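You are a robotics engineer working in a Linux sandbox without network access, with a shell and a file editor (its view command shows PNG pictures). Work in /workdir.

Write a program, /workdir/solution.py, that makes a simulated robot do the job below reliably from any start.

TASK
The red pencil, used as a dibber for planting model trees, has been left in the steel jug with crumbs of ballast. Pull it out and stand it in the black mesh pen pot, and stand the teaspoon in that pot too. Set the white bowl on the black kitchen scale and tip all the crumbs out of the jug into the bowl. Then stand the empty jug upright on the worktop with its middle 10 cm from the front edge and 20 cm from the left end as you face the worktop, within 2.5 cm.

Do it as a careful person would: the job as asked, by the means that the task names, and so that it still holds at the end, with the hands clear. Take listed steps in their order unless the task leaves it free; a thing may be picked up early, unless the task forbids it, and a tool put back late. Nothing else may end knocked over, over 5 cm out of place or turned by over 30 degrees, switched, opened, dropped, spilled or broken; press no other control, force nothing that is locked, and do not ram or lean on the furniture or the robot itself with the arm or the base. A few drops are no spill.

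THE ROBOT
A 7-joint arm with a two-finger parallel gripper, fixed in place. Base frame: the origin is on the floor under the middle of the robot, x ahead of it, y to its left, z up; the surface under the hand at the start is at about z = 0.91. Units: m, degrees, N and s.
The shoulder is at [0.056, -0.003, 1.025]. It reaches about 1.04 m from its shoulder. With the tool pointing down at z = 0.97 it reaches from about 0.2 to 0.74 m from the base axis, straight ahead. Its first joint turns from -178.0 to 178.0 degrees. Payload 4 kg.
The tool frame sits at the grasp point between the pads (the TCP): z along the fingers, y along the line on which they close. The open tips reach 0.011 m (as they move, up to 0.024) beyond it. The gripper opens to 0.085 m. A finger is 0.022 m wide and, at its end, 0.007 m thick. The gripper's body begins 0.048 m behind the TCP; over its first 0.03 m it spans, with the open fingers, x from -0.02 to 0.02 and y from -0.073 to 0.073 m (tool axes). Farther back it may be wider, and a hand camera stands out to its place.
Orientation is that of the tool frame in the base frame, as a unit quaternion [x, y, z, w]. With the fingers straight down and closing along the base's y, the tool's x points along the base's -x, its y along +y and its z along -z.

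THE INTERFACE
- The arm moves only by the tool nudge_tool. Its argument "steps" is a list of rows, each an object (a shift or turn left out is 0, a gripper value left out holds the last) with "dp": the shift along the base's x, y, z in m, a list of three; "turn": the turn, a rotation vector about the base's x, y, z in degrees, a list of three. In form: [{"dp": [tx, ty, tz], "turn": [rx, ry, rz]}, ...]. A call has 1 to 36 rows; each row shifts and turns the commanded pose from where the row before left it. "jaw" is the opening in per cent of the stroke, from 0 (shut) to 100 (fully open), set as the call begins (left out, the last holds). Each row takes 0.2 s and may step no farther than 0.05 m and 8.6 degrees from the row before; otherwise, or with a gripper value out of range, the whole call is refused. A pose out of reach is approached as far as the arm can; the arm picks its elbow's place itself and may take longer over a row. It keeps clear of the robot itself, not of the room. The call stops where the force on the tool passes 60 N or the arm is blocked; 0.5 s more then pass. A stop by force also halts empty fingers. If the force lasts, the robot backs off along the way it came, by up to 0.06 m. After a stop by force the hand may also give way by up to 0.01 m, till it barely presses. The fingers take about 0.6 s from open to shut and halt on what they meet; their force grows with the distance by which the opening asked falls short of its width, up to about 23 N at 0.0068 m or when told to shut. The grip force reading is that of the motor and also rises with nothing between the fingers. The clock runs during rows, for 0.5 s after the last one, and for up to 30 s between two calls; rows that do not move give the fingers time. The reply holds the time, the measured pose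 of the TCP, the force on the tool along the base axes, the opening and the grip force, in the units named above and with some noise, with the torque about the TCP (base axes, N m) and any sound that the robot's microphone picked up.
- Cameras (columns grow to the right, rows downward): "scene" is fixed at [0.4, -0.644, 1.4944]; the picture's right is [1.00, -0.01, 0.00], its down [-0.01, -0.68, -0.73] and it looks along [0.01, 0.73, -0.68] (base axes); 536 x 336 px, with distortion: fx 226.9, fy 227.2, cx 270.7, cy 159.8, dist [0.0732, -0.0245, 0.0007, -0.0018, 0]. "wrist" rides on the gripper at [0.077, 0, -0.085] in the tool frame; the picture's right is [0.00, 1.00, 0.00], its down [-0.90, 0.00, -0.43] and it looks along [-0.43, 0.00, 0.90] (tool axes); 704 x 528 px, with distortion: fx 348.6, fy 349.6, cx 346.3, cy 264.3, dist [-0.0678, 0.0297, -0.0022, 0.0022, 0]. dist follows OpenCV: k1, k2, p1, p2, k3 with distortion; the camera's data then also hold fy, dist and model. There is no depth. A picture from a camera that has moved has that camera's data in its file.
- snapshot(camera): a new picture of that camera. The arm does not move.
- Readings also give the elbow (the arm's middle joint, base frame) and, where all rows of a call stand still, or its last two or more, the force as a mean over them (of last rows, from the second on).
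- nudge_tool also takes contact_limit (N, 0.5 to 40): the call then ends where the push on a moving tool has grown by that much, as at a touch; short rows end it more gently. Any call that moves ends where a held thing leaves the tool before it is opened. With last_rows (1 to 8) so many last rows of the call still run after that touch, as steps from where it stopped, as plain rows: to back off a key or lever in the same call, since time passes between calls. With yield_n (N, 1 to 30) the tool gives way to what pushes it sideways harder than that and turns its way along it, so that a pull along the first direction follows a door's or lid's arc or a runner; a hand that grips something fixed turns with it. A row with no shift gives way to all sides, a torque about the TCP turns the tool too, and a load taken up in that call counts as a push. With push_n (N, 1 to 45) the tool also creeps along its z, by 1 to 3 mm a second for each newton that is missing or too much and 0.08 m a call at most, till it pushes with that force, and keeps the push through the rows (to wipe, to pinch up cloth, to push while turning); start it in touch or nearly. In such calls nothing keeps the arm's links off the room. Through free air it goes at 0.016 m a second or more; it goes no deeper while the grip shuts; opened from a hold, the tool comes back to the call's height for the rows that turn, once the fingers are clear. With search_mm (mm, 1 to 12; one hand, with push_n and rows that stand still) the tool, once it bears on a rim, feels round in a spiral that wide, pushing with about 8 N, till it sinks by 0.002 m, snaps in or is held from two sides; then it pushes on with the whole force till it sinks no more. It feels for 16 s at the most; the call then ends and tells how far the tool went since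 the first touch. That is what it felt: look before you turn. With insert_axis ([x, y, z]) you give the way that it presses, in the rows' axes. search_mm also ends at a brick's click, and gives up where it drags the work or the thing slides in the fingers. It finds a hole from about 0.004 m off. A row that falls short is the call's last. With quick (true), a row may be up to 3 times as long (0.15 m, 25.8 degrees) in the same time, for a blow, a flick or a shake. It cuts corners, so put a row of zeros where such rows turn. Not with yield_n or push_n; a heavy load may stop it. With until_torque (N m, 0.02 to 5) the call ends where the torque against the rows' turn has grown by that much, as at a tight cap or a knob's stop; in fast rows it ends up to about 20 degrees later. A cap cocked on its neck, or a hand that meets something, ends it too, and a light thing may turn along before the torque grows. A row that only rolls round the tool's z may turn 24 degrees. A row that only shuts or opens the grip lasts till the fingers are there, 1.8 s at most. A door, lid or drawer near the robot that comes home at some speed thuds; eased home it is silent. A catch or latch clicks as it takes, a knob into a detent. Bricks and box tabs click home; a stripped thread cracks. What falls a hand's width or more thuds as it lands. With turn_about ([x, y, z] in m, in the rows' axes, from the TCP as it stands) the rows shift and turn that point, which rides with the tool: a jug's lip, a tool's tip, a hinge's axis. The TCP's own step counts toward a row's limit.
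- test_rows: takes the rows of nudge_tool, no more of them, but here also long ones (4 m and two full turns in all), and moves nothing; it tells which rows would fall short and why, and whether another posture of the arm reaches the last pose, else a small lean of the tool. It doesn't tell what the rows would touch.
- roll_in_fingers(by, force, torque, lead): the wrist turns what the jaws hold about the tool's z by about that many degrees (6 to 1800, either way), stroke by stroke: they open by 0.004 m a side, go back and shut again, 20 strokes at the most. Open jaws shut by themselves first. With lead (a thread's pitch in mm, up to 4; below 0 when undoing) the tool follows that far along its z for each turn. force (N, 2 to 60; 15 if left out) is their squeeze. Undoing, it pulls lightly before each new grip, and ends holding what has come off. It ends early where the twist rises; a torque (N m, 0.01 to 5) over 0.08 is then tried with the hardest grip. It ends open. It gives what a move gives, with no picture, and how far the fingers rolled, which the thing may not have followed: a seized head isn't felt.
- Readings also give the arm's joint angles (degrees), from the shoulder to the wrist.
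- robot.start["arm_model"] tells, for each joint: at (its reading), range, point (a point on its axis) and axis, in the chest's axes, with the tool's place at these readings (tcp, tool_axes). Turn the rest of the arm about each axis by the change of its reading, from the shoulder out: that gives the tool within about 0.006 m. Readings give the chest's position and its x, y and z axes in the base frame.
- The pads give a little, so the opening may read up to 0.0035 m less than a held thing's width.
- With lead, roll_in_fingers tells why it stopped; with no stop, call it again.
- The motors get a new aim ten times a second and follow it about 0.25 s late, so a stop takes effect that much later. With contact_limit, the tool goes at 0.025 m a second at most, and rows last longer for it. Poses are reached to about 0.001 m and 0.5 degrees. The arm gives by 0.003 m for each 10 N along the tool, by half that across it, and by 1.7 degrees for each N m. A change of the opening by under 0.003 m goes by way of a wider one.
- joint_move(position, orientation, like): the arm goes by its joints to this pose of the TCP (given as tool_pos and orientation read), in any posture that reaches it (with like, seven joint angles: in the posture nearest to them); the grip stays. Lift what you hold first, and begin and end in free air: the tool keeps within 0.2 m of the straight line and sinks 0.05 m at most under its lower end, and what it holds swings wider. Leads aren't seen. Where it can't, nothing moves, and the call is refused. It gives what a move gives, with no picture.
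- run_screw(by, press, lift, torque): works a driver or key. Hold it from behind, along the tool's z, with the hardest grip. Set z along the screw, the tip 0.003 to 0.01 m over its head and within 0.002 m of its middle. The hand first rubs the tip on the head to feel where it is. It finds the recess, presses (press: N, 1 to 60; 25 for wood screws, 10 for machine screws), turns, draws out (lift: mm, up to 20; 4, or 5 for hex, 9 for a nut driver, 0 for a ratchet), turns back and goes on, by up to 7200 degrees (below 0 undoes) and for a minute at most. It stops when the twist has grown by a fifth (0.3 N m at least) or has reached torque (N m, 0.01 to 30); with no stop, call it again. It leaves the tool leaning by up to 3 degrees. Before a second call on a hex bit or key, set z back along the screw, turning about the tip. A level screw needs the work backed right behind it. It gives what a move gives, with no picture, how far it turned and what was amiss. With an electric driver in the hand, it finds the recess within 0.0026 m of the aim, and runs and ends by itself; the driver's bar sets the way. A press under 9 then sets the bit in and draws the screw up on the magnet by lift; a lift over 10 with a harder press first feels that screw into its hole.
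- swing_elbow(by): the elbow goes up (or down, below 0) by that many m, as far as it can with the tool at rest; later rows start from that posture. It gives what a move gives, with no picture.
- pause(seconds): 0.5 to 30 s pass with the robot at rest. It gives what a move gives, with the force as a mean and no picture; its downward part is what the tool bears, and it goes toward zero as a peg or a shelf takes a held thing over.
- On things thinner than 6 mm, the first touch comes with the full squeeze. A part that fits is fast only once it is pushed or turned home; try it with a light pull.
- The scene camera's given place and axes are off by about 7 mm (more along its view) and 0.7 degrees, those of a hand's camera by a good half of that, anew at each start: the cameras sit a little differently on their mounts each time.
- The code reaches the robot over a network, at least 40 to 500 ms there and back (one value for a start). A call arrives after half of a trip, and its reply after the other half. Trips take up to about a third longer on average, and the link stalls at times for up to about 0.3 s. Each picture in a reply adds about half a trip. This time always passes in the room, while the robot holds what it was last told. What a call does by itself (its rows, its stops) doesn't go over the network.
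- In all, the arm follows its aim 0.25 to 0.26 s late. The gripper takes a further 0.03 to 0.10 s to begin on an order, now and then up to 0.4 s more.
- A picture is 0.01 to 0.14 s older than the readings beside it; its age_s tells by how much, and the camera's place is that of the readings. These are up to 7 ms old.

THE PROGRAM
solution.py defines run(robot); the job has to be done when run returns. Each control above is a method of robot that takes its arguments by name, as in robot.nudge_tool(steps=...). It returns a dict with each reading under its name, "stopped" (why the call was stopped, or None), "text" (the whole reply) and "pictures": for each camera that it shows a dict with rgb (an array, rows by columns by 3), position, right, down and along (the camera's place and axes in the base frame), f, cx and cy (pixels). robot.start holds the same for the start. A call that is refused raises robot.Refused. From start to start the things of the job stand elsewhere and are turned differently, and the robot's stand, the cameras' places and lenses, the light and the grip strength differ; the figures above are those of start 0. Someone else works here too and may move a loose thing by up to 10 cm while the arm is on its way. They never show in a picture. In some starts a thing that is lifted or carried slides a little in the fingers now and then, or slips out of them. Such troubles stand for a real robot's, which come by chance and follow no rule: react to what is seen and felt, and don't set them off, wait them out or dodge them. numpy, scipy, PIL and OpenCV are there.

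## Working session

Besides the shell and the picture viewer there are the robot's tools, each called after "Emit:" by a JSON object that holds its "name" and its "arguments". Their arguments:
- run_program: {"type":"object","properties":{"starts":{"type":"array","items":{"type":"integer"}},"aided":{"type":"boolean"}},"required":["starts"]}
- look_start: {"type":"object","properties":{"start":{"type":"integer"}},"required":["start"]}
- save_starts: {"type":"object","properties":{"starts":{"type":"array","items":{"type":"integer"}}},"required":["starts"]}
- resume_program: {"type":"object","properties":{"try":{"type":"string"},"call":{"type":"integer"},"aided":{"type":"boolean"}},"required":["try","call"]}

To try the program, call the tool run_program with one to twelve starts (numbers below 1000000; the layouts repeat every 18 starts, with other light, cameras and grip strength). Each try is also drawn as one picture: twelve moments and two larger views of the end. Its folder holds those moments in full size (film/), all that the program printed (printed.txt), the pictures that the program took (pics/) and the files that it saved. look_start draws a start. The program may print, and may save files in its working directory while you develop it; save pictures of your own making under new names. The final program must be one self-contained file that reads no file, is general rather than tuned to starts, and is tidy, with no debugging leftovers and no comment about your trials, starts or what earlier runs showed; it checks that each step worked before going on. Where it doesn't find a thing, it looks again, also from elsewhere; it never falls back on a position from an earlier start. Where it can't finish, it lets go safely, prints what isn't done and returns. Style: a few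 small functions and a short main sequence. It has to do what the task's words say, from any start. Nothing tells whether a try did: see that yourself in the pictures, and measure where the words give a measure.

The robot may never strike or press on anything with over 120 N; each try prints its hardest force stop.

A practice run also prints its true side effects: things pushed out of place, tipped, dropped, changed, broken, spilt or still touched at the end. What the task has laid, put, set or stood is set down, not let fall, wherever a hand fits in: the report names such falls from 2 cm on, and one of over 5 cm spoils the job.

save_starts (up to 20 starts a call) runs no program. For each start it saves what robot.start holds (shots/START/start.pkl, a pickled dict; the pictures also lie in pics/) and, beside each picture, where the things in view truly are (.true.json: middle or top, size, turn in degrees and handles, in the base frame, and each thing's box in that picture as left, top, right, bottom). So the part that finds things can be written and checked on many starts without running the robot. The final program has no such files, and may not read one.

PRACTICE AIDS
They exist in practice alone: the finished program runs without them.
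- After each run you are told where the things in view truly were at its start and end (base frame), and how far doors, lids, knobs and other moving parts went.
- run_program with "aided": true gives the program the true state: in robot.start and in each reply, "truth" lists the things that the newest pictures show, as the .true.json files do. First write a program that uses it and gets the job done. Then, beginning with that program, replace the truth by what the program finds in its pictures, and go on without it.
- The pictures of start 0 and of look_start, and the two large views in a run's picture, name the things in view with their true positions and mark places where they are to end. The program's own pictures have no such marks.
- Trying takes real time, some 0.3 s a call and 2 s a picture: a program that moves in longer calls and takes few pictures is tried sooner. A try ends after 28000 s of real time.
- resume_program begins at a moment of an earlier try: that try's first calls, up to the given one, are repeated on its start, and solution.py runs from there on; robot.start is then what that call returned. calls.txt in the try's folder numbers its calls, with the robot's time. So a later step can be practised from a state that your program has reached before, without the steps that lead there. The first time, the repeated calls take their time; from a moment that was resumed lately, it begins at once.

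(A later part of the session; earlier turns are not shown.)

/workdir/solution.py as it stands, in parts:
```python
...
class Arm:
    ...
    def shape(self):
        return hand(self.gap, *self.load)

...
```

```bash
cd /workdir && ls runs/048_start1008/film; cat dev/ends.py; python - <<'E'
import numpy as np
d={1008:(.616,.05,.484,.394),1009:(.616,-.05,.485,.29),1010:(.566,0,.434,.339),1011:(.566,0,.427,.359),1012:(.616,0,.475,.36),1013:(.616,-.05,.48,.311),1014:(.566,0,.423,.357),1015:(.616,0,.479,.358),1016:(.666,0,.532,.338),1017:(.566,0,.44,.344),1018:(.616,0,.488,.345),1019:(.616,-.05,.478,.309),1020:(.566,0,.433,.34),1021:(.616,0,.477,.358),1022:(.616,0,.486,.352),1023:(.566,-.05,.435,.293),1024:(.566,0,.424,.357),1025:(.566,-.05,.437,.29)}
print({k:round(1e3*np.hypot(v[2]-v[0]+.1375,v[3]-v[1]-.35)) for k,v in d.items()})
E
python - <<'E'
import cv2,glob,numpy as np
ims=[]
for r in sorted(glob.glob('/workdir/runs/04[89]_*')):
    f=sorted(glob.glob(r+'/pics/*_wrist.png'))[-1]; im=cv2.resize(cv2.imread(f)[40:400,140:560],(250,214),interpolation=cv2.INTER_AREA); cv2.putText(im,r[-4:],(3,16),0,.55,(0,255,255),2); ims.append(im)
cv2.imwrite('/tmp/a.png',np.vstack([np.hstack(ims[i:i+6]) for i in range(0,18,6)]))
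E
```

```text
00_0s.png
01_25s.png
02_44s.png
03_100s.png
04_126s.png
05_149s.png
06_187s.png
07_222s.png
08_282s.png
09_353s.png
10_418s.png
11_501s.png
# last wrist picture (jug from above) of each run, cropped
import sys,glob,cv2,numpy as np
ims=[]
for pat in sys.argv[1:]:
  for d in sorted(glob.glob(f'/workdir/runs/{pat}*')):
    f=sorted(glob.glob(d+'/pics/*wrist.png'))[-1]; im=cv2.imread(f)[60:380,190:510].copy()
    im=cv2.resize(im,(250,250)); cv2.putText(im,d.split('/')[-1],(3,18),0,0.55,(0,255,255),2); ims.append(im)
while len(ims)%5: ims.append(np.zeros_like(ims[0]))
cv2.imwrite('/tmp/a.png',np.vstack([np.hstack(ims[i:i+5]) for i in range(0,len(ims),5)]))
{1008: 8, 1009: 12, 1010: 12, 1011: 9, 1012: 11, 1013: 11, 1014: 9, 1015: 8, 1016: 12, 1017: 13, 1018: 11, 1019: 9, 1020: 11, 1021: 8, 1022: 8, 1023: 10, 1024: 8, 1025: 13}
```

View /tmp/a.png

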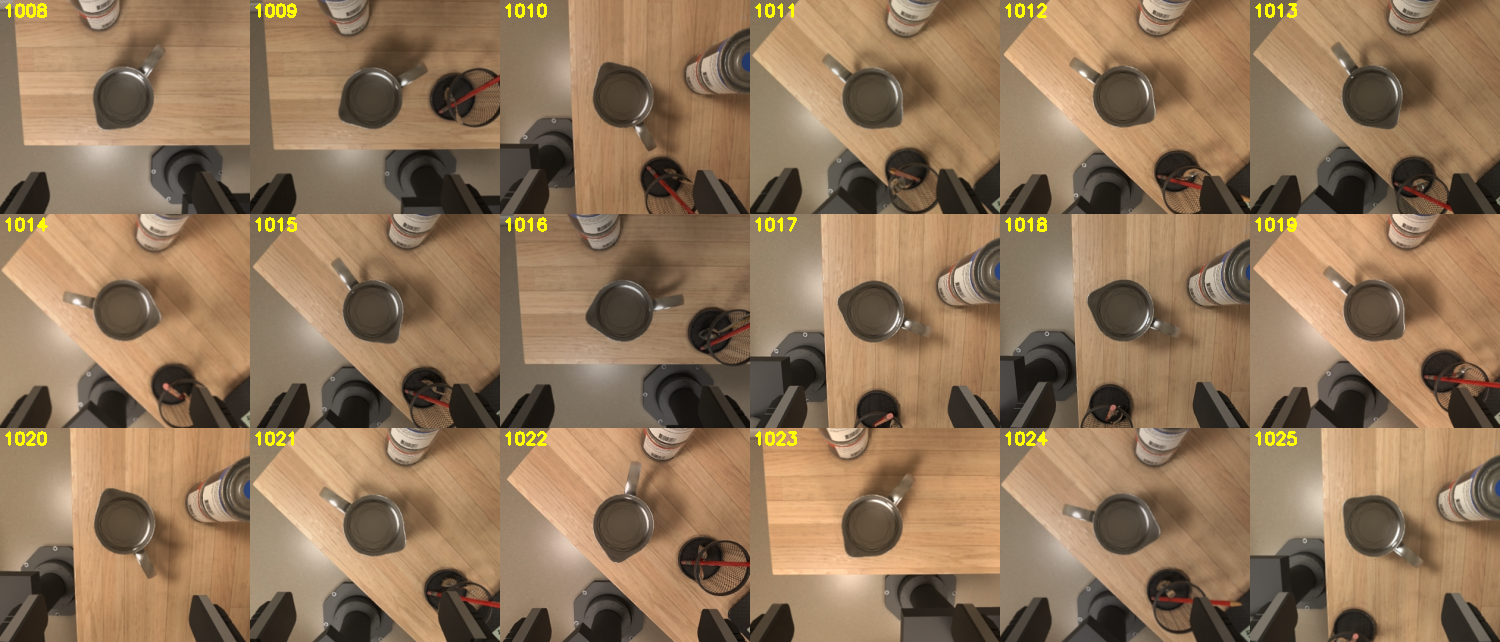

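View /workdir/runs/048_start1015/film.png

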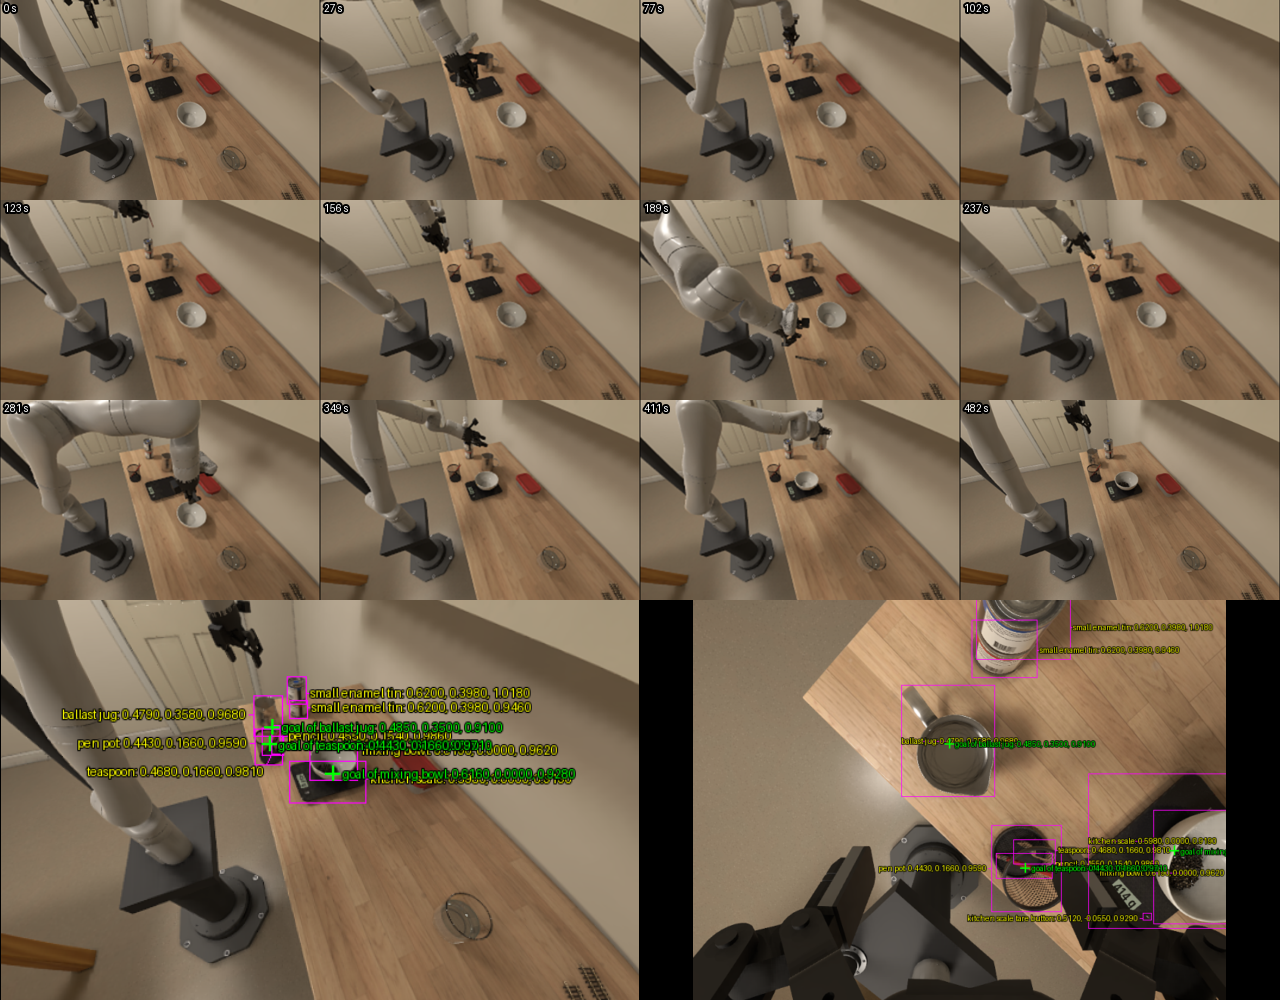

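```bash
cd /workdir && python - <<'E'
import cv2,glob,numpy as np
ims=[]
for r in sorted(glob.glob('/workdir/runs/04[89]_*')):
    im=cv2.imread(sorted(glob.glob(r+'/film/*.png'))[-1]); h,w=im.shape[:2]
    im=cv2.resize(im[int(.15*h):int(.7*h),int(.33*w):int(.73*w)],(250,214),interpolation=cv2.INTER_CUBIC); cv2.putText(im,r[-4:],(3,16),0,.55,(0,255,255),2); ims.append(im)
cv2.imwrite('/tmp/a.png',np.vstack([np.hstack(ims[i:i+6]) for i in range(0,18,6)]))
E
cmp solution.py runs/049_start1025/solution.py && cmp solution.py runs/048_start1008/solution.py && echo same; grep -n "open(\|truth\|pickle\|Dev\.\|imwrite" solution.py; cat runs/04[89]_*/printed.txt | sort | uniq -c
```

```text
same
     18 All done.
      1 Setback: the bowl has been moved.
      1 Setback: the jug slipped out of the fingers.
      1 Setback: the pencil slipped out of the fingers.
      1 Setback: the pencil was hemmed in.
      1 Setback: the scale is no longer where it was.
      1 Setback: the teaspoon has been moved.
      1 Setback: the teaspoon slipped out of the fingers.
```

View /tmp/a.png

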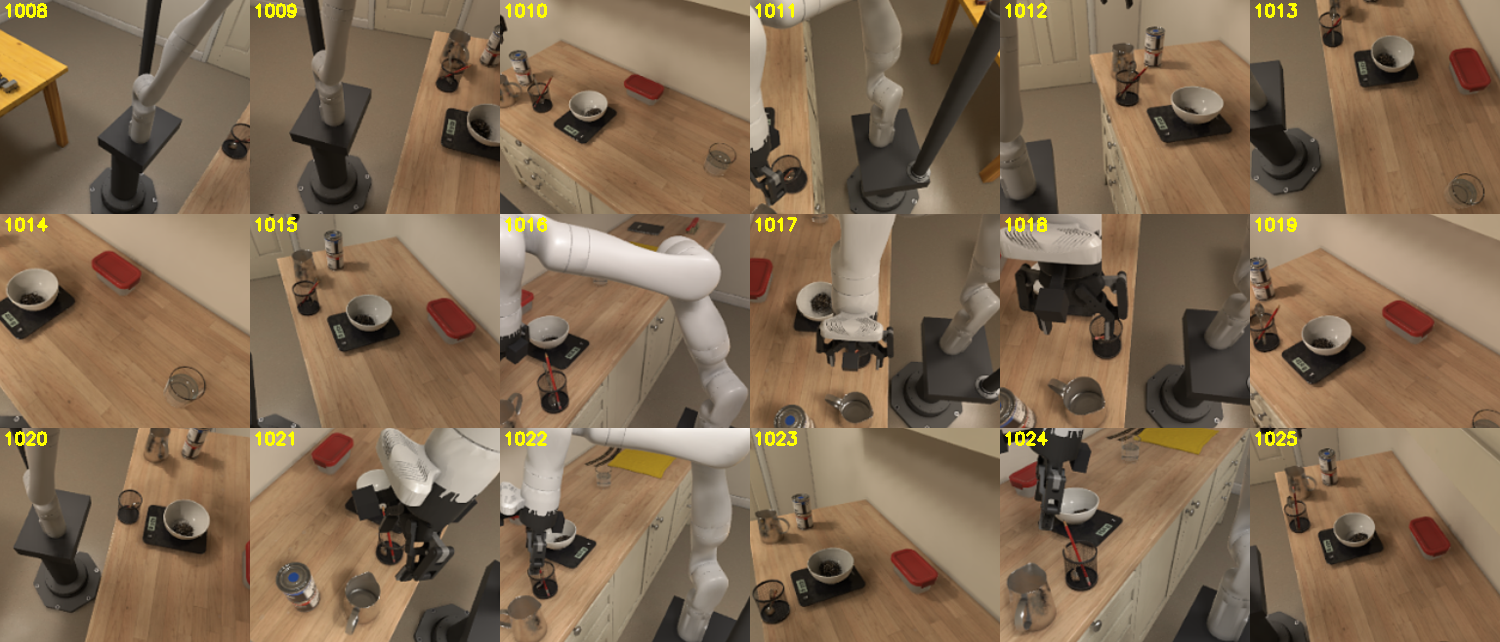

